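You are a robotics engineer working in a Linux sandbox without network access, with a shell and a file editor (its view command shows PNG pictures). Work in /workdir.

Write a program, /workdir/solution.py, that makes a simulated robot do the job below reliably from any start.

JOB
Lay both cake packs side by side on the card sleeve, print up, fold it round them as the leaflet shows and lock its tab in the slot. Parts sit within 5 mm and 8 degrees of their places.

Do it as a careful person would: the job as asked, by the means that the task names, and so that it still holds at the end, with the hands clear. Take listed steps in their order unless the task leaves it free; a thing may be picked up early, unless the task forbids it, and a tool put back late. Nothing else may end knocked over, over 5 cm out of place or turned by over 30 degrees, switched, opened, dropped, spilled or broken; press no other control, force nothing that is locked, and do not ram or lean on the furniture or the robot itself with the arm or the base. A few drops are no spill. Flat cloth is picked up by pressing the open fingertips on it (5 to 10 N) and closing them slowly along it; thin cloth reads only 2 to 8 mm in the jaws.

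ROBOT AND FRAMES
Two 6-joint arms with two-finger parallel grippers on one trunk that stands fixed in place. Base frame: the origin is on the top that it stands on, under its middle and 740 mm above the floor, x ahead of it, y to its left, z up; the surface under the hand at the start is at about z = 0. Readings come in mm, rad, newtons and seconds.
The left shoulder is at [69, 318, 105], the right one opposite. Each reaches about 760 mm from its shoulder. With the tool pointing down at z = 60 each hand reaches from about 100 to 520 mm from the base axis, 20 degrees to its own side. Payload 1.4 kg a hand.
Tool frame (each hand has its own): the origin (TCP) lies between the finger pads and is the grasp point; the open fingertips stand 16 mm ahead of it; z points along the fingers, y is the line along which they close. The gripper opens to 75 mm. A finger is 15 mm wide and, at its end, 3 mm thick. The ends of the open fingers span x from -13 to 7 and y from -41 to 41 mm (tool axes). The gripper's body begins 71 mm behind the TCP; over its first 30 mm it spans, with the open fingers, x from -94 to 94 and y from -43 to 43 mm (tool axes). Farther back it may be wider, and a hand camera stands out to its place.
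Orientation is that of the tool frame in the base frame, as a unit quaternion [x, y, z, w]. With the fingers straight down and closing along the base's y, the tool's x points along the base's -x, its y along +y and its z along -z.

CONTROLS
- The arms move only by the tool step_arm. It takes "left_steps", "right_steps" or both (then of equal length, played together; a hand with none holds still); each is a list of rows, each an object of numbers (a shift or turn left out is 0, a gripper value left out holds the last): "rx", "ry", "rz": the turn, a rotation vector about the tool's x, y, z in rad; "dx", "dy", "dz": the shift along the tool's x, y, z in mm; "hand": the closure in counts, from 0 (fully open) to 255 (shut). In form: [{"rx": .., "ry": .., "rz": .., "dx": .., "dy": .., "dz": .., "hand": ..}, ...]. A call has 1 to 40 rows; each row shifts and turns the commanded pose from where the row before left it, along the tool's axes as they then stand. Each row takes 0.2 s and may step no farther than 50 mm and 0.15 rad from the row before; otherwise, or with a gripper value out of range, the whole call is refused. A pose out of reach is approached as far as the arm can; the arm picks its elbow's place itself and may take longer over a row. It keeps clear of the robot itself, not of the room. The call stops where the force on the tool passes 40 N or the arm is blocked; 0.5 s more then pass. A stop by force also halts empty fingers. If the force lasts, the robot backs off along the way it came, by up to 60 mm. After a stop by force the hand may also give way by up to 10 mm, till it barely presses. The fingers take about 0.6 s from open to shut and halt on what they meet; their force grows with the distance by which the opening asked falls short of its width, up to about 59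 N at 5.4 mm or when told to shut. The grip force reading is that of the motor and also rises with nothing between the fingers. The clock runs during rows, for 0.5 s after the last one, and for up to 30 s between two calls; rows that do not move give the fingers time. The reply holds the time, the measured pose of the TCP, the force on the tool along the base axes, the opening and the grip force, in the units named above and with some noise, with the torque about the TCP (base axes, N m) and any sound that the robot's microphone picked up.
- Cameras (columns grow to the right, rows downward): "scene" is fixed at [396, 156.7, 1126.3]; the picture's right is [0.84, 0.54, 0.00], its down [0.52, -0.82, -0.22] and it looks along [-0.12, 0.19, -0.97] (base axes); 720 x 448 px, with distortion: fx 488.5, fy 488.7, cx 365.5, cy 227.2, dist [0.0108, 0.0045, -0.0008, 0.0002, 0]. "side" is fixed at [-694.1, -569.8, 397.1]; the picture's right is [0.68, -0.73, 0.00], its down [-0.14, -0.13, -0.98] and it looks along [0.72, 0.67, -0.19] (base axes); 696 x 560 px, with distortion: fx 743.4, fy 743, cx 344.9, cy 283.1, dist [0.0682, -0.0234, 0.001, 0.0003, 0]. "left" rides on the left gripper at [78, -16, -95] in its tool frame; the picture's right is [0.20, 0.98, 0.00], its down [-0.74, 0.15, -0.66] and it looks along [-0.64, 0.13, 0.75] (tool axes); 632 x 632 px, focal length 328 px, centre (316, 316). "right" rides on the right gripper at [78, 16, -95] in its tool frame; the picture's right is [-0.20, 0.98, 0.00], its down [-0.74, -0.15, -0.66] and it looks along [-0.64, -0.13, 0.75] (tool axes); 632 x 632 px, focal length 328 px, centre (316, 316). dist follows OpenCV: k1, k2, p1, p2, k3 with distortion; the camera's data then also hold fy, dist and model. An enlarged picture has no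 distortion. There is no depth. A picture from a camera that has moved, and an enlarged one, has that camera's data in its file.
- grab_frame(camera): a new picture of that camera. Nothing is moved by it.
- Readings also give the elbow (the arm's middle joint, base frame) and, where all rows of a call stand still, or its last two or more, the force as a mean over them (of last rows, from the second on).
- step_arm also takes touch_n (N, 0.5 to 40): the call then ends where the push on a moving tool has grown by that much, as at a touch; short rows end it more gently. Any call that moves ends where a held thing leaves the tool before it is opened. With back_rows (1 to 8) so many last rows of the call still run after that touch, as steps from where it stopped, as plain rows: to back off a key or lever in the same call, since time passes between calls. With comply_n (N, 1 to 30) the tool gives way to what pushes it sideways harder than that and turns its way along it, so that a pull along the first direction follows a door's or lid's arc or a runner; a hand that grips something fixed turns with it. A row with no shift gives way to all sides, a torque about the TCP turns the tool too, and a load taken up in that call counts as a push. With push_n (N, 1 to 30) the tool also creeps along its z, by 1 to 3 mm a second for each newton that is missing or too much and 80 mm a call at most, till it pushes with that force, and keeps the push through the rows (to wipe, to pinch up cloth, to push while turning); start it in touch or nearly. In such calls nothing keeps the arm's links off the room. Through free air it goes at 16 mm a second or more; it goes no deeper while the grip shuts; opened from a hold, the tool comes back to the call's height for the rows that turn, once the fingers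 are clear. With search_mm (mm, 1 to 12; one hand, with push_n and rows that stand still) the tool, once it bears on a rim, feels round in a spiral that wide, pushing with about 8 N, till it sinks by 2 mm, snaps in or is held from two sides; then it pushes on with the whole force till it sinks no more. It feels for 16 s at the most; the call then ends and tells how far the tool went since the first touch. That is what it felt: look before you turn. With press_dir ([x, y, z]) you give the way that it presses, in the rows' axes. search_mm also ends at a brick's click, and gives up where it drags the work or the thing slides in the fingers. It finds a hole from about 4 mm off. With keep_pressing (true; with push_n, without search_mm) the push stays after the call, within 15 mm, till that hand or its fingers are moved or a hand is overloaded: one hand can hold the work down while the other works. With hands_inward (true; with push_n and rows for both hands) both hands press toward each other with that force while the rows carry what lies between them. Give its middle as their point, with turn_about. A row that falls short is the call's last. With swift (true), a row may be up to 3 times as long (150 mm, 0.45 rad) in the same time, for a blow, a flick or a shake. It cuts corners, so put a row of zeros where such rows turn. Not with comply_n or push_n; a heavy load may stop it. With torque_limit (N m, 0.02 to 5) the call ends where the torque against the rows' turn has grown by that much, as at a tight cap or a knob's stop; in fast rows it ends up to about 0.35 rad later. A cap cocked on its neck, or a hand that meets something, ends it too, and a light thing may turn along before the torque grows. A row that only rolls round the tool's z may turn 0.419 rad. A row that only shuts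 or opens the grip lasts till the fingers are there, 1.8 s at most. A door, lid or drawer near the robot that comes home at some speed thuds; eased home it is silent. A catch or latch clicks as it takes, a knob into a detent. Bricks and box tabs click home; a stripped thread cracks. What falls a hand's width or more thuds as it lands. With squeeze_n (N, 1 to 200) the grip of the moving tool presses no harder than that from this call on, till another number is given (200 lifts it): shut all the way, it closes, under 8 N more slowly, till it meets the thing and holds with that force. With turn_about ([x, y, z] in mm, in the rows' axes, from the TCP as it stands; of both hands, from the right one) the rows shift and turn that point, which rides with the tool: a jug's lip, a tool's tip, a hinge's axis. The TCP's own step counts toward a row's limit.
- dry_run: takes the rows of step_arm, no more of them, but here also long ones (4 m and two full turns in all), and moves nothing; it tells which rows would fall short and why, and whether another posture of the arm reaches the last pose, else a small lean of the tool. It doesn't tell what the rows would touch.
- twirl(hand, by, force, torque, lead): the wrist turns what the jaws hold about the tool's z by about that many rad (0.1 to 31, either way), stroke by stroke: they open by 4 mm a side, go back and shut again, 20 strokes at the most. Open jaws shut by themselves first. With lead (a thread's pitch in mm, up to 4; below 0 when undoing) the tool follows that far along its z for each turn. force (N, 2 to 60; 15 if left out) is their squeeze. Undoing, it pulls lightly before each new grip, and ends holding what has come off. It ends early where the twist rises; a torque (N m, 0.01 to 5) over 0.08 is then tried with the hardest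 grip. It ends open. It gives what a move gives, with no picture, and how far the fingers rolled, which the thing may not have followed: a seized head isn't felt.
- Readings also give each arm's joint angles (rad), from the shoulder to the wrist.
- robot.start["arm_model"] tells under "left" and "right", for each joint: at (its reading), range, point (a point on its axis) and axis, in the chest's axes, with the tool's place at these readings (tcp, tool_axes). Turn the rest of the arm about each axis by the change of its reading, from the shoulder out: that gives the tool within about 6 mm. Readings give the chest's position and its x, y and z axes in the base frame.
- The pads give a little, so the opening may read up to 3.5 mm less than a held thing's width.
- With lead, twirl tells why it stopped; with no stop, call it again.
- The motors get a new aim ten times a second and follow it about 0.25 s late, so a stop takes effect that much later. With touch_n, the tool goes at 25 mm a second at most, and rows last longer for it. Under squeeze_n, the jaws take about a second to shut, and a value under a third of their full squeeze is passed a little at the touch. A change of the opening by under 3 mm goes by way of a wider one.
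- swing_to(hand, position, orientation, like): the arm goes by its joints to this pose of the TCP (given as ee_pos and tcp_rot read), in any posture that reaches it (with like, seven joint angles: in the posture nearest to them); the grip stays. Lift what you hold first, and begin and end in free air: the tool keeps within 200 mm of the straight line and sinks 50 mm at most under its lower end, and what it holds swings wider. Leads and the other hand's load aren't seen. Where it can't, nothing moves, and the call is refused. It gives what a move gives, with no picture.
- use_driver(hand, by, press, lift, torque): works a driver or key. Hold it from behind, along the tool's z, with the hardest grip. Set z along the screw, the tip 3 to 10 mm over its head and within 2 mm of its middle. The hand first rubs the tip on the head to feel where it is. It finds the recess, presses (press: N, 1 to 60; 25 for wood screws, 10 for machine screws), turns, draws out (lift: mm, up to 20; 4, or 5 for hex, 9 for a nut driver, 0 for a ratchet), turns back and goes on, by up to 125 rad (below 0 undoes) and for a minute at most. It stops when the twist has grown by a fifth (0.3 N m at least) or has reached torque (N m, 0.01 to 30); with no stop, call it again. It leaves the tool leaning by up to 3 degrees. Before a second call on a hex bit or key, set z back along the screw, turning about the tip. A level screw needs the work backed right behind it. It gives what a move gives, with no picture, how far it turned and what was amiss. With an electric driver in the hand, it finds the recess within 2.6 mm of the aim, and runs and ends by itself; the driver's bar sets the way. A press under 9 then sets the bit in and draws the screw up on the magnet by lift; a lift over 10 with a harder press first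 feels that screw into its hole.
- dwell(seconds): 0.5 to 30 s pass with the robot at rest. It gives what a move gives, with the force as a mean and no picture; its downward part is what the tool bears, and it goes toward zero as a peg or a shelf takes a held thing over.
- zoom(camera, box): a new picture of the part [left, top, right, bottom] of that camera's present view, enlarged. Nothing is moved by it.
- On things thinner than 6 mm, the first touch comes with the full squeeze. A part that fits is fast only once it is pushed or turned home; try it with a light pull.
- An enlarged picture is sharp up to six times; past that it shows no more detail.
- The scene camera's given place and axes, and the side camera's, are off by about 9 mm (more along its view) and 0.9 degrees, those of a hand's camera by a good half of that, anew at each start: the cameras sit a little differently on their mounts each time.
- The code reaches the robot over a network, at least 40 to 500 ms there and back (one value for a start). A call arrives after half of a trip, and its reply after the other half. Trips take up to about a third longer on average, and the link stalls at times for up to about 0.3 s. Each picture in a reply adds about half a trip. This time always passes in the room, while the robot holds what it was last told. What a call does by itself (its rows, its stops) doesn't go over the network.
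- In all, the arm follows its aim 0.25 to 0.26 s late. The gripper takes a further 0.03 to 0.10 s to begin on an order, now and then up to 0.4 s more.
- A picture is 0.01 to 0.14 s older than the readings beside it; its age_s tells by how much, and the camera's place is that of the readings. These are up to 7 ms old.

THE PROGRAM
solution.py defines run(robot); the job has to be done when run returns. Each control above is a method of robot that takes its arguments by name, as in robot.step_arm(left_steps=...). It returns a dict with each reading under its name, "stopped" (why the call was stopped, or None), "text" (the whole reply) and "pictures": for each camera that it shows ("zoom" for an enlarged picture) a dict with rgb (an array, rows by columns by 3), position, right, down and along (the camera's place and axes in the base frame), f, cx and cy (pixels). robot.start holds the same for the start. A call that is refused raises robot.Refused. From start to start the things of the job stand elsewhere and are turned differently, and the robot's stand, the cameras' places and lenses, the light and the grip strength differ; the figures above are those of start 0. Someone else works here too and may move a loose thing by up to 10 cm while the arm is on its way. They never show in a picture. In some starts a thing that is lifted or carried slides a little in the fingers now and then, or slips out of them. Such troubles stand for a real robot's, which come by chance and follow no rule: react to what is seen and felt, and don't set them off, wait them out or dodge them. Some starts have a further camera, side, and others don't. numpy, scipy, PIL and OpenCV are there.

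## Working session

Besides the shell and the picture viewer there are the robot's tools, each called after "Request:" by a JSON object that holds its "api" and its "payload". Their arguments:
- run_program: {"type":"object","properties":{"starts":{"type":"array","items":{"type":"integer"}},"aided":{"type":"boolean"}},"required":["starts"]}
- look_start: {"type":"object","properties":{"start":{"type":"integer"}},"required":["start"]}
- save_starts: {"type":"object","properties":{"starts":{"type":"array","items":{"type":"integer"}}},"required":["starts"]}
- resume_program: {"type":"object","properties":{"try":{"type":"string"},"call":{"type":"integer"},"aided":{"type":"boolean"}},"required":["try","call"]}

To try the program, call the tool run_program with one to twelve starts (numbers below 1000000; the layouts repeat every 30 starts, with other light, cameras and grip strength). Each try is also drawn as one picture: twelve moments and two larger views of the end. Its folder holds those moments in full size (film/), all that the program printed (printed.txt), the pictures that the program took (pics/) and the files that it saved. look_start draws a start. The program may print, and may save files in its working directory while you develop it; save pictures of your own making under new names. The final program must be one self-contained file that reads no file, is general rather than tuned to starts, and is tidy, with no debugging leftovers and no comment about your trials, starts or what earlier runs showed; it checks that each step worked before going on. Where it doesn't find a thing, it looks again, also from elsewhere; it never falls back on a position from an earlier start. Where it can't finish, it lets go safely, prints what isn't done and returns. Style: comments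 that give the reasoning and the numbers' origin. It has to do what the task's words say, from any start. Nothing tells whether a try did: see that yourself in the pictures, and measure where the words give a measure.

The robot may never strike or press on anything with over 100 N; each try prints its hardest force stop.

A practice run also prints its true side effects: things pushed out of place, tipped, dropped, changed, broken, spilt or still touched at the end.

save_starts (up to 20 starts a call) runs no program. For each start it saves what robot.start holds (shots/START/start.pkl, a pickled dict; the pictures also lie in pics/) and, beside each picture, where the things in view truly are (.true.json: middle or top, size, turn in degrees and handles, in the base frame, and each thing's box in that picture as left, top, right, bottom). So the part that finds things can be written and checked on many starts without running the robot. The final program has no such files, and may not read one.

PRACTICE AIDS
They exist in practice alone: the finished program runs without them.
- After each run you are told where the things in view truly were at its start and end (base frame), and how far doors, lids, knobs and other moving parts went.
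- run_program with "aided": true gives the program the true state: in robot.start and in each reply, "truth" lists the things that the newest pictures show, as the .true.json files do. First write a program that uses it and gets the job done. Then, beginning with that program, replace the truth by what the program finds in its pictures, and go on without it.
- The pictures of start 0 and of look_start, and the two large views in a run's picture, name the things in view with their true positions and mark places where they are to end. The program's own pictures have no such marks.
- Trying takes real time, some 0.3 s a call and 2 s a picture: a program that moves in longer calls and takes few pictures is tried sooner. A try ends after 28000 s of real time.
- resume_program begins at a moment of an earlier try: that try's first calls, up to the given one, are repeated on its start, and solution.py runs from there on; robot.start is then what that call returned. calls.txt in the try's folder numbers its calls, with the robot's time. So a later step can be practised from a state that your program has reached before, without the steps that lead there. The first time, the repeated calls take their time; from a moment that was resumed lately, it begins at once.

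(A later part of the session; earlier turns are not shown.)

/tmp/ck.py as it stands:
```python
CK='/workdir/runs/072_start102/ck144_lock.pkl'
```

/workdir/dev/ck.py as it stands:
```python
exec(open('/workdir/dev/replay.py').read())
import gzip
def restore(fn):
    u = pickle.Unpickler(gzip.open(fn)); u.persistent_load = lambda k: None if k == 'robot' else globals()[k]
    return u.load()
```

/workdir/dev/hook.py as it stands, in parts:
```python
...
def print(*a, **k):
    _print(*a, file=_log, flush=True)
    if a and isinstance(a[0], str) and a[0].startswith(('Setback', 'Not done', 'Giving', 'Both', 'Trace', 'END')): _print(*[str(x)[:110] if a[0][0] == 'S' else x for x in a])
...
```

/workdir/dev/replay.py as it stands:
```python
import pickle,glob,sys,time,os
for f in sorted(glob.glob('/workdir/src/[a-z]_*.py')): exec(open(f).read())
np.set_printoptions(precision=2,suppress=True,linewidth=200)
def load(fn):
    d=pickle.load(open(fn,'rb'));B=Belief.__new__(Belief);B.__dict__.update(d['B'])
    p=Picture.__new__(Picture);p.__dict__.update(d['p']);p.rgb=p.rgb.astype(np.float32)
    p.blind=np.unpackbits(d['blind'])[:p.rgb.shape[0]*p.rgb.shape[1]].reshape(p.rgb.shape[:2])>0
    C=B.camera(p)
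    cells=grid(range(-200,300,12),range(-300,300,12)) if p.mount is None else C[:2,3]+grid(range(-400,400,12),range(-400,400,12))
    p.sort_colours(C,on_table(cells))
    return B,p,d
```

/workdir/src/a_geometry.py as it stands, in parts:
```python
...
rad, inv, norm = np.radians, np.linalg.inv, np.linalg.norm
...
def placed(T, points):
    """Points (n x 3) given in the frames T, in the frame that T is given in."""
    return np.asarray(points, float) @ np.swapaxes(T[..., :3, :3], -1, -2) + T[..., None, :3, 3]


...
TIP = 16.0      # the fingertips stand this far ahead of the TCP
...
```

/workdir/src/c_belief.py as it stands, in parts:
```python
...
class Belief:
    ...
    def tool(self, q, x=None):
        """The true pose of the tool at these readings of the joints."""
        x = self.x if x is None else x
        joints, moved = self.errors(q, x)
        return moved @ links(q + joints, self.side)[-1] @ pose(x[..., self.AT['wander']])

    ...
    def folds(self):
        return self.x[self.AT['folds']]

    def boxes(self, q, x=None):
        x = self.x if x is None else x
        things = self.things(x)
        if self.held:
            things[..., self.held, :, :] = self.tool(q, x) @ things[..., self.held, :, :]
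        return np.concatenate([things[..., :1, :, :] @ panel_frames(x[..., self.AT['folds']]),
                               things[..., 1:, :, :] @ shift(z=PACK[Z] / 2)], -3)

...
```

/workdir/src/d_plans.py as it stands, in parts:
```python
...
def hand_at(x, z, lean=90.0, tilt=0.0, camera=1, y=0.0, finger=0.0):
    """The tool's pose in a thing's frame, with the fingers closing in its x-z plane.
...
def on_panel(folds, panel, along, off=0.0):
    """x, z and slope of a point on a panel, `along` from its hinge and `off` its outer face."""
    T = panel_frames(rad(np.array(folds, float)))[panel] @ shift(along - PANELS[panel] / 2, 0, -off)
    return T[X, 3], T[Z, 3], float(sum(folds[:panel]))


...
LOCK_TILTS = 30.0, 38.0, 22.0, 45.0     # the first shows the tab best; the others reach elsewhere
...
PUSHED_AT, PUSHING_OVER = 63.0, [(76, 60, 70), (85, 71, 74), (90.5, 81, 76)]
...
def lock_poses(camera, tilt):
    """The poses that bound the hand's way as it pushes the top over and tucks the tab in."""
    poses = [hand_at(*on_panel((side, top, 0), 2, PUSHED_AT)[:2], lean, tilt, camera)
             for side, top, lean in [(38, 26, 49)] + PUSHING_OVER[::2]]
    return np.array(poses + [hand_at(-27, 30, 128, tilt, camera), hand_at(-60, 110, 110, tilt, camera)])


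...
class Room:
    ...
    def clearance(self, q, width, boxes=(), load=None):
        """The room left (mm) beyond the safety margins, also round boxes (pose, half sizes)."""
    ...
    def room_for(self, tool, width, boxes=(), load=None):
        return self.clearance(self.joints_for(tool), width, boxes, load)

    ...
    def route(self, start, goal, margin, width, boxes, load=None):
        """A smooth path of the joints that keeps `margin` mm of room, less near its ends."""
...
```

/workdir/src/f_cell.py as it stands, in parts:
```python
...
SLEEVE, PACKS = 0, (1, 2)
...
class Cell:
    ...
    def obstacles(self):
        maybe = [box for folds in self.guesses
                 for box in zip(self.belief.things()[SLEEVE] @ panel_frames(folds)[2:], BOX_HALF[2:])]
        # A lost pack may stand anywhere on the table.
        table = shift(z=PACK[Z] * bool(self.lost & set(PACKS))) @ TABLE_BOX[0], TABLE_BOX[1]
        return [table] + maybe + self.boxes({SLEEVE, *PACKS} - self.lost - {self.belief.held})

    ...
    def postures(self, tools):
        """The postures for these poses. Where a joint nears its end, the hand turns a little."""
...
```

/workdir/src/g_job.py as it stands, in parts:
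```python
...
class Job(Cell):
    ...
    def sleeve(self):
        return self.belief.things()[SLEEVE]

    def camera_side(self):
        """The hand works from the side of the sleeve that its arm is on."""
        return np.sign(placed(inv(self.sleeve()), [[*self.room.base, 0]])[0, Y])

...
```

```bash
cd /workdir/runs/089_start260; ls ck* | tr '\n' ' '; echo; awk '/> snug_packs/{p=1} p' log.txt | grep -v "travel miss\|settle\|restate" | cut -c1-215 | head -90
```

```text
ck014_bring_sleeve.pkl ck043_bring_sleeve.pkl ck074_bring_sleeve.pkl ck095_bring_sleeve.pkl ck159_lay_packs.pkl ck186_lay_packs.pkl ck188_bring_sleeve.pkl ck251_snug_packs.pkl ck261_lock.pkl ck289_push_over.pkl ck300_lock.pkl ck300_push_over.pkl ck310_lock.pkl ck338_push_over.pkl ck348_lock.pkl ck348_push_over.pkl ck360_lock.pkl ck391_push_over.pkl ck403_lock.pkl ck415_lock.pkl ck429_lock.pkl ck460_push_over.pkl 
251 > snug_packs [854s]
253 see hand [0, 1, 2] ok[0, 1, 2] no[] [108  67  58]/[113  71  59] 0.3s jump[-0.7  0.8 -0.9] B[369 466 130] f[ 0  0 19] P(34.7,0.2,22/90) P(-24.4,0.8,22/90)
        T[358 507 127] f[0, 0, 20] P(-25.2,1.5,22/90) P(34.2,0.5,22/90)
258 dbg square [  2.  -24.4] true [252.5  15.5] B[-43.5   0.4  19.5] A[25.   0.4 50.1] w75.0 miss0.8 FNone T[358 507 127] f[0, 0, 20] P(-20.2,1.4,22/87) P(34.2,0.5,22/90)
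261 see hand [0, 1, 2] ok[0, 1, 2] no[] [113  67  52]/[121  68  54] 0.7s jump[-2.1  0.3 -1. ] B[368 468 130] f[ 0  0 19] P(34.7,0.2,22/90) P(-19.5,1.0,22/87)
        T[358 507 127] f[0, 0, 20] P(-20.2,1.4,22/87) P(34.2,0.5,22/90)
261 < snug_packs B[-14.8   1.7  58. ] A[54.2  1.3 87.6] w75.0 miss2.3 FNone T[358 507 127] f[0, 0, 20] P(-20.2,1.4,22/87) P(34.2,0.5,22/90)
261 > lock [879s]
261 > crease [879s]
264 see hand [0] ok[0] no[] [59  0  0]/[66  0  0] 0.2s jump[-1.8  0.6 -3.9] B[368 468 130] f[ 0  0 19] P(34.7,0.2,22/90) P(-19.5,1.0,22/87)
        T[359 507 127] f[0, 0, 20] P(-19.6,2.2,22/87) P(35.0,-0.1,22/90)
264 dbg ('astride', 62) B[260.1  -0.1  25.5] A[276.7   0.3   6. ] w25.6 miss1.4 FNone T[359 507 127] f[0, 0, 20] P(-19.6,2.2,22/87) P(35.0,-0.1,22/90)
269 dbg ('astride', 18) B[203.4  -0.9  92.9] A[214.2  -0.9  84.2] w13.8 miss2.1 F[-0.1, 0.3, -0.2] T[360 505 127] f[15, 12, 23] P(-19.4,0.8,22/87) P(35.8,-0.7,22/90)
271 dbg ('pinched', 0) B[207.7  -1.1  89.5] A[209.   -1.1  88.5] w1.6 miss1.9 FNone T[364 501 127] f[16, 12, 23] P(-19.4,0.8,22/87) P(35.8,-0.7,22/90)
279 see hand [0, 1, 2] ok[0, 1] no[] [60 42 12]/[70 42 15] 0.3s jump[16.9  2.6 -2.3] B[380 458 132] f[65 16 65] P(34.3,-1.4,22/90) P(-20.7,0.9,22/87)
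        T[370 495 128] f[65, 17, 75] P(-19.4,1.2,22/87) P(35.0,-0.7,22/90)
279 dbg ('depth', 33, array([-18., -16., -14., -12.,  -9.,  -7.,  -5.,  -2.])) B[ 62.8   5.2 158.9] A[ 63.4   5.2 160.4] w1.6 miss9.8 FNone T[370 495 128] f[65, 17, 75] P(-19.4,1.2,22/87) P(35.0,-0.7,22/90)
283 dbg ('creased', (83, 60, 22)) B[-41.9   1.  116.7] A[-41.5   1.  118.2] w1.6 miss3.1 FNone T[377 494 129] tilt1 f[61, 80, 24] P(-20.0,0.7,22/87 tilt1) P(34.2,-0.7,22/90 tilt1)
287 > see_folds [997s]
289 see hand [0, 1, 2] ok[0, 1, 2] no[] [47 64 56]/[47 69 56] 0.3s jump[ 3.8  4.9 -0.3] B[386 458 131] f[30 39 66] P(34.2,-0.2,22/90) P(-19.0,1.7,22/87)
        T[377 494 128] f[30, 38, 64] P(-19.4,1.2,22/87) P(35.0,-0.7,22/90)
289 < see_folds B[ 2.7 45.8 57.9] A[ 43.3 -13.5  79.5] w75.0 miss1.0 FNone T[377 494 128] f[30, 38, 64] P(-19.4,1.2,22/87) P(35.0,-0.7,22/90)
289 < crease B[ 2.7 45.8 57.9] A[ 43.3 -13.5  79.5] w75.0 miss1.0 FNone T[377 494 128] f[30, 38, 64] P(-19.4,1.2,22/87) P(35.0,-0.7,22/90)
289 > push_over [1005s]
292 dbg square [0] true [167.9 130.7] B[-2.8 -1.1 57.9] A[-2.8 -1.1 57.9] w0.0 miss2.0 FNone T[377 494 128] f[17, 28, 60] P(-19.4,1.2,22/87) P(35.0,-0.7,22/90)
294 see hand [0, 1, 2] ok[2] no[0] [ 0  5 32]/[ 0  5 32] 1.4s jump[ 4.6 -0.5 -0.1] B[389 455 130] f[90 81 66] P(34.2,-0.2,22/90) P(-19.4,1.5,22/87)
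        T[377 494 128] f[17, 28, 60] P(-19.4,1.2,22/87) P(35.0,-0.7,22/90)
Setback: the top cannot be made out
294 > let_go [1031s]
296 < let_go B[-59.4  14.  114.2] A[11.9 14.4 95.9] w73.6 miss2.2 F[0.0, -0.4, -1.0] T[377 494 128] f[17, 28, 60] P(-19.4,1.2,22/87) P(35.0,-0.7,22/90)
Setback: the arm finds no free way
296 > let_go [1049s]
298 < let_go B[-53.1  29.4 156.7] A[ 18.3  29.9 138.7] w73.6 miss1.8 F[-0.4, -1.3, -1.3] T[377 494 128] f[17, 28, 60] P(-19.4,1.2,22/87) P(35.0,-0.7,22/90)
300 see hand [0, 1, 2] ok[0, 1, 2] no[] [82 61 72]/[83 64 72] 0.6s jump[-1.  -0.2  1.9] B[388 455 130] f[16 28 64] P(35.3,-0.6,22/90) P(-19.8,1.3,22/87)
        T[377 494 128] f[17, 28, 60] P(-19.4,1.2,22/87) P(35.0,-0.7,22/90)
300 > lock [1073s]
300 > push_over [1074s]
303 dbg square [0] true [211.7  92.2] B[-2.5 -1.5 57. ] A[-2.5 -1.5 57. ] w0.0 miss1.8 FNone T[377 494 128] f[7, 16, 53] P(-19.4,1.2,22/87) P(35.0,-0.7,22/90)
305 see hand [0, 1, 2] ok[2] no[0] [ 0  3 39]/[ 0  3 40] 1.6s jump[-0.1 -0.   0. ] B[388 455 131] f[90 81 66] P(35.3,-0.6,22/90) P(-19.8,1.4,22/87)
        T[377 494 128] f[7, 16, 53] P(-19.4,1.2,22/87) P(35.0,-0.7,22/90)
Setback: the top cannot be made out
305 > let_go [1103s]
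307 < let_go B[-64.6  14.6 115.4] A[ 7.3 14.5 97.2] w74.2 miss1.8 F[-0.7, 0.1, -1.8] T[377 494 128] f[7, 16, 53] P(-19.4,1.2,22/87) P(35.0,-0.7,22/90)
310 see hand [0, 1, 2] ok[0, 1, 2] no[] [90 61 73]/[90 63 73] 0.4s jump[ 1.  -0.4  1.3] B[389 454 130] f[ 6 17 60] P(35.2,-0.5,22/90) P(-19.7,1.5,22/87)
        T[377 494 128] f[7, 16, 53] P(-19.4,1.2,22/87) P(35.0,-0.7,22/90)
310 > lock [1143s]
310 > crease [1143s]
313 see hand [0] ok[0] no[] [79  0  0]/[81  0  0] 0.3s jump[-5.2 -5.7 -3.8] B[386 455 131] f[ 7 17 54] P(35.5,-1.0,22/90) P(-19.7,1.3,22/87)
        T[377 494 128] f[7, 16, 53] P(-19.4,1.2,22/87) P(35.0,-0.7,22/90)
313 dbg ('astride', 62) B[190.9  -6.8 108.5] A[216.6  -7.4 105.5] w25.9 miss2.4 FNone T[377 494 128] f[7, 16, 53] P(-19.4,1.2,22/87) P(35.0,-0.7,22/90)
318 dbg ('astride', 18) B[192.7   0.3  76.2] A[218.1   0.3  71.1] w25.9 miss1.1 F[-1.0, 0.5, -1.0] T[377 494 128] f[7, 16, 53] P(-19.4,1.2,22/87) P(35.0,-0.7,22/90)
320 dbg ('pinched', 0) B[204.5   0.2  72.6] A[206.    0.2  72.3] w1.5 miss2.1 FNone T[377 495 128] f[7, 16, 54] P(-19.4,1.2,22/87) P(34.2,-0.1,22/90)
328 see hand [0, 1, 2] ok[0, 1, 2] no[] [58 53 32]/[59 55 32] 0.3s jump[ 1.8  1.  -4.1] B[388 454 131] f[51 51 55] P(34.5,-0.6,22/89) P(-20.5,2.4,22/87)
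        T[377 493 127] tilt1 f[49, 52, 54] P(-18.8,1.6,23/87 tilt1) P(34.4,-0.9,23/90 tilt1)
328 dbg ('depth', 24, array([-13., -12., -12., -11., -10., -10.,  -9.,  -8.])) B[ 44.5   2.8 147.8] A[ 45.1   2.7 149.1] w1.5 miss3.0 FNone T[377 493 127] tilt1 f[49, 52, 54] P(-18.8,1.6,23/87 tilt1) P(34.4,-0.9,23/
332 dbg ('creased', (83, 60, 22)) B[-36.3   0.6 115.4] A[-35.9   0.6 116.8] w1.5 miss4.0 FNone T[383 492 127] tilt2 f[68, 74, 25] P(-18.8,1.6,23/87 tilt2) P(35.0,-0.1,23/90 tilt2)
336 > see_folds [1220s]
338 see hand [0, 1, 2] ok[0, 1, 2] no[] [ 46 108  55]/[ 46 108  55] 0.3s jump[ 2.   5.1 -0.5] B[393 455 130] f[31 32 66] P(34.4,-0.1,22/90) P(-19.5,2.3,22/87)
        T[383 492 127] f[30, 32, 64] P(-19.6,2.2,22/87) P(35.0,-0.1,22/90)
338 < see_folds B[ 6.8 46.7 54.9] A[ 43.1 -13.1  81.5] w74.9 miss1.4 FNone T[383 492 127] f[30, 32, 64] P(-19.6,2.2,22/87) P(35.0,-0.1,22/90)
338 < crease B[ 6.8 46.7 54.9] A[ 43.1 -13.1  81.5] w74.9 miss1.4 FNone T[383 492 127] f[30, 32, 64] P(-19.6,2.2,22/87) P(35.0,-0.1,22/90)
338 > push_over [1228s]
342 dbg square [0] true [178.1 130.4] B[-1.5  0.6 56.1] A[-1.5  0.6 56.1] w0.0 miss1.3 FNone T[383 493 123] f[20, 22, 53] P(-19.2,1.7,22/87) P(35.5,-0.4,22/90)
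344 see hand [0, 1, 2] ok[2] no[0] [ 0  5 31]/[ 0  5 35] 0.8s jump[-1.  -1.4 -0. ] B[393 456 126] f[90 81 66] P(34.5,-0.2,22/90) P(-19.5,2.3,22/86)
        T[383 493 123] f[20, 22, 53] P(-19.2,1.7,22/87) P(35.5,-0.4,22/90)
Setback: the top cannot be made out
344 > let_go [1254s]
346 < let_go B[-63.6  12.6 115.1] A[ 8.  17.  97.2] w74.0 miss1.1 F[2.3, 0.7, 0.4] T[383 493 123] f[20, 22, 53] P(-19.2,1.7,22/87) P(35.5,-0.4,22/90)
348 see hand [0, 1, 2] ok[0, 1, 2] no[] [ 73  63 110]/[ 73  66 110] 0.8s jump[ 1.1 -0.7  1.1] B[394 454 125] f[20 22 72] P(35.0,-0.6,22/90) P(-20.1,2.1,22/87)
        T[383 493 123] f[20, 22, 53] P(-19.2,1.7,22/87) P(35.5,-0.4,22/90)
348 > lock [1298s]
348 > push_over [1298s]
352 dbg square [0] true [211.2  95.1] B[-2.6 -0.9 56.8] A[-2.6 -0.9 56.8] w0.0 miss1.3 FNone T[383 493 123] f[8, 18, 50] P(-19.2,1.7,22/87) P(35.5,-0.4,22/90)
354 see hand [0, 1, 2] ok[2] no[0] [ 0  5 38]/[ 0  5 39] 1.4s jump[0.1 0.6 0.5] B[394 454 125] f[90 81 66] P(35.0,-0.4,22/90) P(-20.1,1.8,22/87)
        T[383 493 123] f[8, 18, 50] P(-19.2,1.7,22/87) P(35.5,-0.4,22/90)
Setback: the top cannot be made out
354 > let_go [1333s]
356 < let_go B[-62.3  16.8 114.4] A[ 9.2 17.4 96.9] w73.6 miss1.8 F[-0.4, -0.9, -1.2] T[383 493 123] f[8, 18, 50] P(-19.2,1.7,22/87) P(35.5,-0.4,22/90)
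Setback: the arm finds no free way
356 > let_go [1353s]
358 < let_go B[-55.7  30.8 156.1] A[ 15.8  31.5 138.5] w73.6 miss1.7 F[-0.3, -0.6, 0.3] T[383 493 123] f[8, 18, 50] P(-19.2,1.7,22/87) P(35.5,-0.4,22/90)
360 see hand [0, 1, 2] ok[0, 1, 2] no[] [80 64 71]/[81 66 71] 0.5s jump[0.6 0.  1. ] B[395 454 126] f[ 9 18 56] P(34.9,-0.8,22/90) P(-19.8,1.6,22/87)
        T[383 493 123] f[8, 18, 50] P(-19.2,1.7,22/87) P(35.5,-0.4,22/90)
360 > lock [1377s]
360 > crease [1377s]
363 see hand [0] ok[0] no[] [72  0  0]/[73  0  0] 0.3s jump[-3.4 -2.6 -2.4] B[393 455 126] f[ 8 18 52] P(35.0,-0.8,22/90) P(-19.8,1.6,22/87)
        T[383 493 123] f[8, 18, 50] P(-19.2,1.7,22/87) P(35.5,-0.4,22/90)
363 dbg ('astride', 62) B[189.9  -4.9 117.8] A[215.6  -5.2 114.6] w25.9 miss3.2 FNone T[383 493 123] f[8, 18, 50] P(-19.2,1.7,22/87) P(35.5,-0.4,22/90)
371 dbg ('astride', 18) B[192.1   0.5  80.3] A[217.4   0.6  74.7] w25.9 miss1.2 F[-0.2, -1.7, -0.4] T[383 493 123] f[8, 18, 50] P(-19.2,1.7,22/87) P(35.5,-0.4,22/90)
373 dbg ('pinched', 0) B[205.4  -0.2  78.8] A[206.9  -0.2  78.5] w1.5 miss1.6 FNone T[383 494 123] f[8, 17, 52] P(-19.2,1.7,22/87) P(34.7,0.1,22/90)
```

```bash
cd /workdir; sed -n 1375,1560p bak/final_080.py
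```

```text
class Cell:
    """The robot with what it knows: how it looks at things and gets from place to place."""

    def __init__(self, robot):
        self.robot = robot
        scene = self.scene_picture(robot.start['pictures']['scene'])
        self.leaflet, share = find_leaflet(scene, scene.given)
        if share < 0.3:
            raise Setback('the leaflet is not to be seen')
        # The arm on whose side most of the green and yellow lies does the job.
        cells = on_table(grid(np.arange(-400, 700, 6), np.arange(-800, 800, 6)))
        coloured = scene.mask.any(0) & ~leaflet_blot(scene, scene.given, self.leaflet)
        cells = cells[scene.at(coloured, scene.pixels(scene.given, cells))]
        if not len(cells):
            raise Setback('nothing lies on the table')
        self.standing = np.median(cells[:, :2], 0)
        side = 1 if self.standing[Y] > 0 else -1
        self.idle = joints_for(pose_read(robot.start, ARM_NAMES[-side]), -side)
        azimuth = np.arctan2(*(self.standing - arm_base(side))[::-1])
        self.belief = Belief(side, np.array([-side * azimuth, 0.5, 1.7, 0.8, np.pi / 2, 0]))
        self.arm = Arm(robot, side, self.belief.weight_torques)
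        self.lens = Picture(robot.start['pictures'][self.arm.name])
        self.mount = inv(pose_read(robot.start, self.arm.name)) @ self.lens.given
        self.scenes, self.lost, self.margin = [scene], {SLEEVE, *PACKS}, 40
        self.guesses = []       # the hinge angles that the card may have, till it is seen again
        self.doubted = set()    # the things that a picture has belied since they last showed
        self.measure_room()

    @staticmethod
    def scene_picture(data):
        picture = Picture(data)
        picture.mount, picture.joints = None, None
        round_mast = on_table(grid(range(-200, 300, 12), range(-300, 300, 12)))
        return picture.sort_colours(picture.given, round_mast)

    def measure_room(self):
        """Find leaflet and table anew, with the scene camera's pose as it is now known."""
        camera = self.belief.camera(self.scenes[0])
        self.leaflet = max((find_leaflet(picture, camera, self.leaflet) for picture in self.scenes[:3]),
                           key=lambda found: found[1])[0]
        # Packs and sleeve can fence off a part of the table, so it is sought beyond the packs too.
        beside = [placed(self.belief.things()[pack], on_table(grid([-65, 65], [-58, 58])))[:, :2]
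                  for pack in set(PACKS) - self.lost]
        table = Table(self.scenes[:3], camera, self.leaflet, np.vstack([self.standing, *beside]))
        self.room = Room(self.belief, self.leaflet, table, self.idle)

    # ---- moving

    def tool(self):
        return self.belief.tool(self.arm.q)

    def boxes(self, things):
        boxes = zip(self.belief.boxes(self.arm.q), BOX_HALF, BOX_THING)
        return [(T, half) for T, half, thing in boxes if thing in things]

    def obstacles(self):
        maybe = [box for folds in self.guesses
                 for box in zip(self.belief.things()[SLEEVE] @ panel_frames(folds)[2:], BOX_HALF[2:])]
        # A lost pack may stand anywhere on the table.
        table = shift(z=PACK[Z] * bool(self.lost & set(PACKS))) @ TABLE_BOX[0], TABLE_BOX[1]
        return [table] + maybe + self.boxes({SLEEVE, *PACKS} - self.lost - {self.belief.held})

    def load(self):
        return self.belief.things()[self.belief.held] if self.belief.held else None

    def travel(self, q, width=None):
        """Go round all obstacles to this posture, and take up this opening on the way."""
        arm = self.arm
        path = self.room.route(arm.goal, q, self.margin, arm.width if width is None else width,
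                               self.obstacles(), self.load())
        self.belief.leave(norm(q - arm.goal))
        arm.trim = np.zeros(6)
        arm.follow(path, width)
        if arm.miss() > 3.5:
            arm.restate()
        arm.learn()
        if arm.miss() > 25:
            raise Setback('the hand did not get there')

    def postures(self, tools):
        """The postures for these poses. Where a joint nears its end, the hand turns a little."""
        # The wrist is often nearly straight. A degree at the fingertips then spares it up to five.
        postures = self.belief.readings_for(np.asarray(tools))
        turns = shift(z=TIP) @ pose(np.c_[0 * EASINGS, rad(EASINGS)]) @ shift(z=-TIP)
        for i in np.flatnonzero(slack(postures) < 0.03):
            q = self.belief.readings_for(tools[i] @ turns)
            postures[i] = q[np.argmax(np.minimum(slack(q), 0.04) - norm(EASINGS, axis=-1) / 250)]
        return postures

    def travel_to(self, tool, width=None):
        q = self.postures([tool])[0]
        if not slack(q) > 0:
            raise Setback('the hand cannot reach that far')
        self.travel(q, width)

    def glide(self, tools, width=None, **options):
        start = self.arm.goal
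        self.arm.follow(self.postures(tools), width, **options)
        self.belief.leave(norm(self.arm.goal - start))

    def go(self, tool, step=12.0, width=None, **options):
        """Go straight to this pose."""
        self.glide(straight(self.belief.tool(self.arm.goal), tool, step, 0.008 * step), width, **options)

    def rise(self, mm, step=12.0, width=None):
        self.go(shift(z=mm) @ self.belief.tool(self.arm.goal), step, width)

    def press(self, tool, newtons):
        """Bear down on what lies at about this pose. Returns the pose at which the hand rests."""
        self.go(shift(z=5) @ tool)
        self.arm.settle(1.5)
        self.glide(shift(z=[2, 0, 0, 0]) @ tool, force=np.outer([0, 0, 0.5, 1], DOWN * newtons))
        # Asking for the pose that it has come to relaxes the wrist, so both fingers bear alike.
        self.glide([self.tool()], force=DOWN * newtons)
        return self.tool()

    # ---- looking

    def hand_picture(self):
        reply = self.robot.grab_frame(camera=self.arm.name)
        self.arm.clicked |= 'click' in reply['text']
        picture = Picture(reply['pictures'][self.arm.name])
        picture.mount = self.mount
        picture.joints = joints_for(picture.given @ inv(self.mount), self.arm.side)
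        camera = self.belief.camera(picture)
        cells = camera[:2, 3] + grid(range(-400, 400, 12), range(-400, 400, 12))
        picture.sort_colours(camera, on_table(cells[self.room.table.inside(cells).min(-1) > 20]))
        mount = self.mount @ pose(self.belief.x[Belief.AT['mount']])
        picture.blind = (leaflet_blot(picture, camera, self.leaflet)
                         | gripper_blot(picture, mount, self.arm.width))
        return picture

    def glance(self, things=(SLEEVE, *PACKS)):
        """Look from where the hand is. Returns the things that showed well."""
        picture = self.hand_picture()
        if self.arm.width > OPEN - 1:
            self.belief.see_fingertips(picture)
        things = [thing for thing in things if thing not in self.lost]
        if self.guesses:
            self.belief.choose_folds(picture, things, self.guesses)
        shown, self.belied = self.belief.see(picture, things)
        self.doubted = (self.doubted - shown) | self.belied
        if SLEEVE in shown:
            self.guesses = []
        return shown

    def viewpoint(self, points, unlike=()):
        """A nearby posture from which the hand's camera sees these points, other than `unlike`."""
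        room, lens, middle = self.room, self.lens, points.mean(0)
        lens.light = lens.rgb[..., 0]
        hidden = gripper_blot(lens, self.mount, OPEN)
        boxes = self.obstacles()

        def score(q):
            camera = room.frames(q)[-1] @ self.mount
            uv = lens.pixels(camera, points)
            ray = camera[:, :3, 3] - middle
            distance = norm(ray, axis=-1)
            sight = middle + ray[:, None] * np.array([[0.25], [0.5], [0.75]])
            merit = (16 * (lens.shows(uv, 25) & ~lens.at(hidden, uv)).mean(-1)
                     + 2 * (ray * -camera[:, :3, Z]).sum(-1) / distance
                     + 5 * np.minimum(ray[:, Z] / distance, 0.75) - distance / 120
                     - 5 * (leaflet_distance(sight, self.leaflet).min(-1) < 30)
                     - 0.7 * norm(q - self.arm.goal, axis=-1)
                     - np.maximum(max(self.margin + 5, 28) - room.clearance(q, OPEN, boxes), 0) / 3)
            for before in unlike:
                merit += 2.5 * np.minimum(norm((q - before)[:, 3:], axis=-1), 1.2)
            return merit
        return search(score, self.arm.goal, 0.5, 60, 80)[0]

    def outline(self, things):
        return np.concatenate([placed(T, CORNERS * half) for T, half in self.boxes(things)])

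    def look(self, things):
        """Measure these things and those in doubt; any that are not there are searched for."""
        tried, wanted = [], set(things) | self.doubted
        for _ in range(5):
            self.find()
            self.travel(self.viewpoint(self.outline(wanted), tried), OPEN)
            tried.append(self.arm.goal)
            wanted -= self.glance()
            if len(tried) > 1:
                self.lost |= wanted & self.belied
            wanted |= self.doubted
            if not wanted:
                return
```

```bash
cd /workdir; sed -n 941,1101p bak/final_080.py; awk '/^289 > push_over/{p=1} p' runs/089_start260/log.txt | head -8 | cut -c1-200; sed -n '289,294p' runs/089_start260/calls.txt
```

```text
class Room:
    """What the arm has to keep clear of. Postures are given as the joints read them."""

    def __init__(self, belief, leaflet, table, idle):
        self.side, self.leaflet, self.table = belief.side, leaflet, table
        self.base = arm_base(self.side)
        self.offsets, self.moved = belief.errors(belief.middle, belief.x)
        # The robot works from the nearest edge; a wall may stand behind any other one.
        self.walled = np.argsort(table.inside(self.base))[1:]
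        # Two balls of 110 mm cover the forearm's end and the hand of the arm that stays idle.
        _, _, wrist, tool = links(idle, -self.side)
        self.idle = wrist[:3, 3], placed(tool, [[0, 0, -70]])[0]
        self.wariness = 5.0     # mm added to what the robot's own guard is known to keep free

    def frames(self, q):
        return [self.moved @ T for T in links(q + self.offsets, self.side)]

    def joints_for(self, tool):
        return joints_for(inv(self.moved) @ tool, self.side) - self.offsets

    def hand_balls(self, width):
        body = [[-44, 0, -135, 34], [-44, 0, -100, 34], [84, -18 * self.side, -100, 20],
                [35, -8 * self.side, -112, 12], *grid([-80, -5], [-31, 31], [-68], [12])]
        return np.array(body + [[x, s * (width / 2 + y), z, r]
                                for s in (-1, 0, 1) for x, y, z, r in FINGER_BALLS])

    def balls(self, q, width, load=None):
        """Middles and radii of balls round the arm, and round a pack held at `load`."""
        parts = [np.array(part, float) for part in ARM_BALLS] + [self.hand_balls(width)]
        if load is not None:
            parts[-1] = np.r_[parts[-1], np.c_[placed(load, PACK_BALLS[:, :3]), PACK_BALLS[:, 3]]]
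        middles = [placed(T, part[:, :3]) for T, part in zip(self.frames(q), parts)]
        return np.concatenate(middles, -2), np.concatenate(parts)[:, 3]

    def allowance(self, q, width):
        """The room (mm) that a commanded posture has before the robot refuses it."""
        balls = self.hand_balls(width)
        P = placed(links(np.nan_to_num(q), self.side)[-1], balls[:, :3])
        # Its guard keeps the hand off the arm's base plate and column, and off the mast's foot.
        # These sizes are a fit, good to about 8 mm, to what dry_run answers.
        gaps = np.min([box_distance(P - [*self.base, 0], [0, 60, 33]) - 47,
                       box_distance(P - [*self.base, 0], [0, 0, 112]) - 62,
                       box_distance(P, [0, 0, 40]) - 51], 0)
        return np.minimum((gaps - balls[:, 3]).min(-1) - self.wariness, 400 * (slack(q) - 0.04))

    def clearance(self, q, width, boxes=(), load=None):
        """The room left (mm) beyond the safety margins, also round boxes (pose, half sizes)."""
        P, radius = self.balls(np.nan_to_num(q), width, load)
        gaps = [leaflet_distance(P, self.leaflet) - 18,
                self.table.inside(P)[..., self.walled].min(-1),
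                norm(P[..., :2], axis=-1) - np.where(P[..., Z] < 70, 60, 45)]
        gaps += [norm(P - middle, axis=-1) - 110 for middle in self.idle]
        gaps += [box_distance(placed(inv(T), P), half) - 8 for T, half in boxes]
        return np.minimum((np.min(gaps, 0) - radius).min(-1), self.allowance(q, width))

    def pressing_room(self, tool, width, force, boxes=()):
        """The room of the hand while it pushes, for which its command lies well beyond it."""
        q = self.joints_for(tool)
        room = self.clearance(q, width, boxes)
        live = room > -10
        q, force = q[live], np.broadcast_to(force, room.shape + (3,))[live]
        room[live] = np.minimum(room[live], self.allowance(q + bearing(q, self.side, force), width))
        return room

    def room_for(self, tool, width, boxes=(), load=None):
        return self.clearance(self.joints_for(tool), width, boxes, load)

    def peril(self, points):
        """What a slip would risk: a pack is carried low, and where it can be picked up again."""
        safe = np.min([self.table.inside(points).min(-1) - 60,
                       leaflet_distance(points, self.leaflet) - 100,
                       norm(points[..., :2] - self.base, axis=-1) - 200], 0)
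        return points[..., Z] + 2 * np.maximum(-safe, 0)

    def route(self, start, goal, margin, width, boxes, load=None):
        """A smooth path of the joints that keeps `margin` mm of room, less near its ends."""
        def curves(bends, t):
            t = t[:, None]
            return ((1 - t) * start + t * goal
                    + 3 * t * (1 - t) * ((1 - t) * bends[:, None, :6] + t * bends[:, None, 6:]))

        def rating(bends, count):
            q = curves(bends, np.linspace(0, 1, count))
            tips = placed(links(q, self.side)[-1], [[0, 0, TIP], [0, 0, -120]])
            steps = norm(np.diff(tips, axis=1, prepend=tips[:, :1]), axis=-1).max(-1)
            gone, room = np.cumsum(steps, -1), self.clearance(q, width, boxes, load)
            ends, away = np.array([room[:, :1], room[:, -1:]]), np.array([gone, gone[:, -1:] - gone])
            wanted = (ends + 0.25 * away + np.clip(-ends, 0, 0.5 * away)).min(0).clip(max=margin)
            short = np.maximum(wanted - room, 0)
            peril = 0 if load is None else self.peril(tips[:, :, 0]).mean(-1)
            return (short.max(-1), (np.minimum(wanted, 0) - room).max(-1),
                    gone[:, -1] + 6 * peril + 15 * short.max(-1) + 30 * short.mean(-1))

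        count = int(np.clip(np.abs(goal - start).max() / 0.07, 12, 36))
        bends = np.zeros(12)
        if load is not None or rating(bends[None], 3 * count)[0] > 1:
            # A thin card can slip between the postures that are tried; then more are tried.
            for spread, count in (0.3, count), (0.6, 2 * count), (0.4, 3 * count):
                bends = search(lambda bends: -rating(bends, count)[2], bends, spread, 30, 48)[0]
                if rating(bends[None], 120)[1] < 4:
                    break
            else:
                raise Setback('the arm finds no free way')
        # It starts and ends gently, in rows of at most 30 mm and 0.1 rad.
        q = curves(bends[None], np.linspace(0, 1, 50))[0]
        length = norm(np.diff(links(q, self.side)[-1][:, :3, 3], axis=0), axis=-1).sum()
        rows = int(1.5 * max(length / 30, np.abs(np.diff(q, axis=0)).sum(0).max() / 0.1)) + 3
        return curves(bends[None], 0.5 - 0.5 * np.cos(np.linspace(0, np.pi, rows + 1)[1:]))[0]

    def lying_room(self, spots, outline, supported):
        """The room left round a flat thing's outline, and inside the table's edges."""
        P = on_table(placed(flat(spots), on_table(outline))[..., :2])
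        inside = self.table.inside(P)
        return np.min([leaflet_distance(P, self.leaflet).min(-1) - 18,
                       inside[..., self.walled].min((-1, -2)),
                       inside[..., supported, :].min((-1, -2)) - 12], 0)

    def robot_room(self, spots, outline):
        """The room left between a flat thing and the arm's base plate and the mast's foot."""
        P = placed(flat(spots), on_table(outline))[..., :2]
        return np.minimum(box_distance(P - self.base, [36, 100]), norm(P, axis=-1) - 45).min(-1)

    def resting_room(self, spots, other):
        """The room round a pack at these spots, with a finger's width to the other pack."""
        beside = placed(inv(flat(other)) @ flat(spots), on_table(PACK_OUTLINE))[..., :2]
        return np.min([self.lying_room(spots, PACK_OUTLINE, slice(None)),
                       self.robot_room(spots, PACK_OUTLINE),
                       box_distance(beside, PACK[:2] / 2).min(-1) - 15], 0)

    def gripping_room(self, packs, tools):
        """The room of the open hand with each of these grips, at the packs and above them."""
        tools = packs[..., None, :, :] @ tools
        return np.minimum(self.room_for(tools, OPEN),
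                          self.room_for(shift(z=HOVER - GRIP_HEIGHT) @ tools, OPEN))

    def upright_room(self, spots):
        """The room for the best grip that doesn't lean, of packs at these spots."""
        upright = AWKWARD < 0.6
        return (self.gripping_room(flat(spots), GRIPS[upright]) - 15 * AWKWARD[upright]).max(-1)

    def folding_room(self, sleeves):
        """The room that the whole fold has with the sleeve at these spots, and the camera's side."""
        T = flat(sleeves)
        camera = np.sign(placed(inv(T), [[*self.base, 0]])[:, 0, Y])
        # The packs and the card beside them need the table; the flat tail may overhang.
        loaded = grid([-65, 65], [-60, 60])
        outline = np.r_[loaded, grid([150, 255], [-40, 40])]
        room = np.minimum(self.lying_room(sleeves, outline, slice(0, 6)),
                          self.robot_room(sleeves, outline))
        for left, right in zip(fold_poses(1, self.side), fold_poses(-1, self.side)):
            live = room > -10
            tool = T[live] @ np.where(camera[live, None, None] > 0, left, right)
            room[live] = np.minimum(room[live], self.room_for(tool, 40))
        return room, camera


SLEEVE_OUTLINE = grid(np.linspace(*SLEEVE_ENDS, 12), [-CARD_WIDTH / 2, CARD_WIDTH / 2])
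SLEEVE_MIDDLE = np.mean(SLEEVE_ENDS)
PACK_OUTLINE = grid(np.linspace(-60, 60, 5), [-25, 25])
# mm of room for the fold: more is of no use, and less would use up half of the safety margins.
AMPLE, SCANT = 40.0, -8.0
289 > push_over [1005s]
290 travel miss 0.9 lag [-3.2 13.1 -7.9  4.6 -6.3 -5.5] head [-1  1  1 -1 -1 -1] err [-0.9  5.5 -8.5  8.1 -2.7 -1.7]
291 settle 2.0 -> 2.0 in 0
292 dbg square [0] true [167.9 130.7] B[-2.8 -1.1 57.9] A[-2.8 -1.1 57.9] w0.0 miss2.0 FNone T[377 494 128] f[17, 28, 60] P(-19.4,1.2,22/87) P(35.0,-0.7,22/90)
294 see hand [0, 1, 2] ok[2] no[0] [ 0  5 32]/[ 0  5 32] 1.4s jump[ 4.6 -0.5 -0.1] B[389 455 130] f[90 81 66] P(34.2,-0.2,22/90) P(-19.4,1.5,22/87)
        T[377 494 128] f[17, 28, 60] P(-19.4,1.2,22/87) P(35.0,-0.7,22/90)
Setback: the top cannot be made out
294 > let_go [1031s]
289 709.6 s grab_frame
290 718.3 s step_arm
291 724.8 s step_arm
292 725.1 s grab_frame
293 728.5 s step_arm
294 728.8 s grab_frame
```

```bash
cd /workdir; cat > dev/q1.py <<'E'
exec(open('/workdir/dev/ck.py').read())
import time
for ck in ['ck289_push_over','ck300_push_over','ck338_push_over']:
    c=restore(f'/workdir/runs/089_start260/{ck}.pkl')
    tilt = max(LOCK_TILTS, key=lambda tilt: min(c.room.room_for(c.sleeve() @ lock_poses(c.camera_side(), tilt), 40).min(), 5))
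    def pushing(side, top, lean, off=3.0, tilt=tilt, width=0.0):
        return c.hand_at(*on_panel((side, top, 0), 2, PUSHED_AT, off)[:2], lean, tilt, width / 2)
    side, top = np.degrees(c.belief.folds()[:2])
    start = side, top, np.interp(side + top, [42, 66, 160], [30, 49, 76])
    q=c.postures([pushing(*start,28,tilt+6)])[0]
    print(ck,'tilt',tilt,'start',start,'margin',c.margin,'wariness',c.room.wariness,'guesses',len(c.guesses))
    card=c.boxes([SLEEVE])[1:]
    for name,b in [('none',[]),('table',c.obstacles()[:1]),('card',card),('all',c.obstacles())]:
        print('  ',name,c.room.clearance(np.array([c.arm.goal,q]),0,b))
    path=c.room.route(c.arm.goal,q,c.margin,0,c.obstacles(),None)
    path=np.array(path); print(len(path))
    L=inv(c.sleeve())@c.belief.tool(path)
    free=c.room.clearance(path,0,[]); allc=c.room.clearance(path,0,c.obstacles())
    for i in range(0,len(path),max(1,len(path)//12)): print('   ',placed(L[i],[[0,0,TIP]])[0].round(),path[i],free[i].round(),allc[i].round())
E
time python3 dev/q1.py
```

```text
ck289_push_over tilt 30.0 start (np.float64(30.054796020738152), np.float64(38.7161482203683), np.float64(49.795909516062494)) margin 14 wariness 5.0 guesses 0
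   none [148.71 155.36]
   table [87.01 60.08]
   card [48.91 50.14]
   all [47.01 50.14]
18
    [24. 18. 70.] [-0.45  0.17  1.82  0.89  1.75 -0.82] 151.0 47.0
    [26. 25. 71.] [-0.47  0.15  1.83  0.9   1.72 -0.83] 157.0 44.0
    [30. 35. 74.] [-0.49  0.12  1.85  0.92  1.68 -0.82] 166.0 38.0
    [36. 47. 77.] [-0.53  0.08  1.86  0.96  1.64 -0.81] 163.0 33.0
    [43. 60. 80.] [-0.58  0.05  1.87  0.99  1.59 -0.79] 153.0 31.0
    [52. 71. 84.] [-0.64  0.03  1.87  1.03  1.54 -0.74] 142.0 34.0
    [63. 80. 88.] [-0.71  0.02  1.86  1.07  1.5  -0.69] 134.0 28.0
    [74. 85. 91.] [-0.79  0.03  1.84  1.09  1.47 -0.61] 128.0 18.0
    [86. 84. 92.] [-0.87  0.05  1.81  1.11  1.42 -0.54] 126.0 16.0
    [97. 79. 91.] [-0.95  0.09  1.78  1.1   1.37 -0.46] 128.0 18.0
    [108.  69.  87.] [-1.02  0.13  1.76  1.08  1.3  -0.4 ] 133.0 21.0
    [118.  56.  83.] [-1.09  0.18  1.74  1.04  1.21 -0.35] 141.0 24.0
    [127.  41.  78.] [-1.16  0.23  1.73  0.98  1.1  -0.33] 148.0 31.0
    [135.  27.  74.] [-1.21  0.27  1.73  0.92  0.99 -0.32] 150.0 37.0
    [140.  15.  72.] [-1.25  0.3   1.74  0.86  0.89 -0.32] 152.0 42.0
    [144.   7.  71.] [-1.28  0.33  1.75  0.81  0.8  -0.33] 154.0 46.0
    [146.   2.  71.] [-1.3   0.34  1.76  0.78  0.74 -0.34] 155.0 49.0
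    [147.   0.  71.] [-1.31  0.35  1.76  0.76  0.72 -0.34] 155.0 50.0
ck300_push_over tilt 30.0 start (np.float64(15.91250176729655), np.float64(27.614855608120752), np.float64(31.209157922205364)) margin 14 wariness 5.0 guesses 0
   none [151.31 155.21]
   table [151.31   9.28]
   card [131.94  41.17]
   all [119.75   9.28]
15
    [-12.  51. 159.] [-0.75  0.02  1.67  1.12  1.22  0.32] 152.0 118.0
    [ -8.  54. 154.] [-0.77  0.03  1.68  1.12  1.2   0.29] 148.0 112.0
    [ -1.  58. 147.] [-0.81  0.04  1.7   1.14  1.17  0.25] 144.0 103.0
    [ 10.  63. 137.] [-0.86  0.06  1.72  1.15  1.14  0.21] 140.0 87.0
    [ 24.  68. 127.] [-0.93  0.08  1.75  1.15  1.11  0.17] 138.0 67.0
    [ 41.  72. 116.] [-1.    0.11  1.77  1.15  1.07  0.13] 139.0 46.0
    [ 60.  73. 105.] [-1.08  0.15  1.8   1.13  1.03  0.09] 135.0 25.0
    [79. 72. 93.] [-1.17  0.2   1.81  1.11  0.98  0.04] 133.0 18.0
    [98. 65. 83.] [-1.24  0.26  1.8   1.09  0.91 -0.03] 135.0 14.0
    [116.  55.  72.] [-1.3   0.34  1.77  1.06  0.82 -0.12] 141.0 16.0
    [133.  41.  62.] [-1.35  0.44  1.72  1.03  0.73 -0.22] 140.0 15.0
    [148.  26.  52.] [-1.38  0.53  1.67  1.01  0.63 -0.33] 142.0 24.0
    [158.  12.  44.] [-1.4   0.61  1.62  0.99  0.54 -0.43] 148.0 18.0
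    [165.   3.  38.] [-1.41  0.66  1.59  0.98  0.48 -0.49] 154.0 12.0
    [167.   0.  36.] [-1.41  0.68  1.57  0.98  0.46 -0.52] 155.0 9.0
ck338_push_over tilt 30.0 start (np.float64(30.964131669301175), np.float64(31.83281408602708), np.float64(46.4642487229682)) margin 14 wariness 5.0 guesses 0
   none [136.56 160.12]
   table [88.07 52.96]
   card [63.91 47.7 ]
   all [48.07 47.7 ]
20
    [29. 20. 69.] [-0.4   0.15  1.87  0.82  1.84 -0.85] 140.0 48.0
    [36. 27. 70.] [-0.43  0.13  1.88  0.83  1.83 -0.82] 151.0 50.0
    [48. 37. 72.] [-0.47  0.1   1.9   0.85  1.8  -0.79] 164.0 39.0
    [61. 50. 74.] [-0.54  0.06  1.93  0.87  1.76 -0.74] 154.0 30.0
    [73. 63. 74.] [-0.61  0.02  1.95  0.88  1.71 -0.68] 140.0 31.0
    [83. 73. 74.] [-0.68 -0.01  1.97  0.89  1.65 -0.62] 127.0 23.0
    [92. 80. 74.] [-0.76 -0.03  1.98  0.89  1.58 -0.56] 118.0 16.0
    [99. 82. 72.] [-0.84 -0.03  1.98  0.88  1.51 -0.5 ] 113.0 16.0
    [105.  79.  71.] [-0.92 -0.02  1.98  0.87  1.43 -0.45] 113.0 13.0
    [111.  71.  69.] [-0.99  0.01  1.96  0.85  1.34 -0.41] 118.0 15.0
    [117.  60.  67.] [-1.05  0.06  1.94  0.82  1.25 -0.37] 123.0 16.0
    [124.  48.  65.] [-1.11  0.11  1.91  0.8   1.16 -0.35] 129.0 20.0
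    [130.  36.  64.] [-1.15  0.17  1.87  0.79  1.07 -0.34] 135.0 27.0
    [136.  25.  63.] [-1.2   0.23  1.84  0.78  0.98 -0.33] 142.0 31.0
    [141.  16.  62.] [-1.23  0.28  1.8   0.77  0.9  -0.34] 148.0 35.0
    [145.  10.  63.] [-1.26  0.33  1.77  0.78  0.82 -0.34] 153.0 39.0
    [148.   5.  64.] [-1.28  0.36  1.75  0.78  0.76 -0.35] 156.0 43.0
    [150.   2.  65.] [-1.3   0.39  1.73  0.79  0.71 -0.36] 158.0 46.0
    [151.   1.  66.] [-1.31  0.41  1.72  0.8   0.68 -0.36] 160.0 47.0
    [152.   0.  67.] [-1.31  0.41  1.71  0.8   0.67 -0.36] 160.0 48.0
real	0m5.648s
user	0m5.462s
sys	0m0.201s
```

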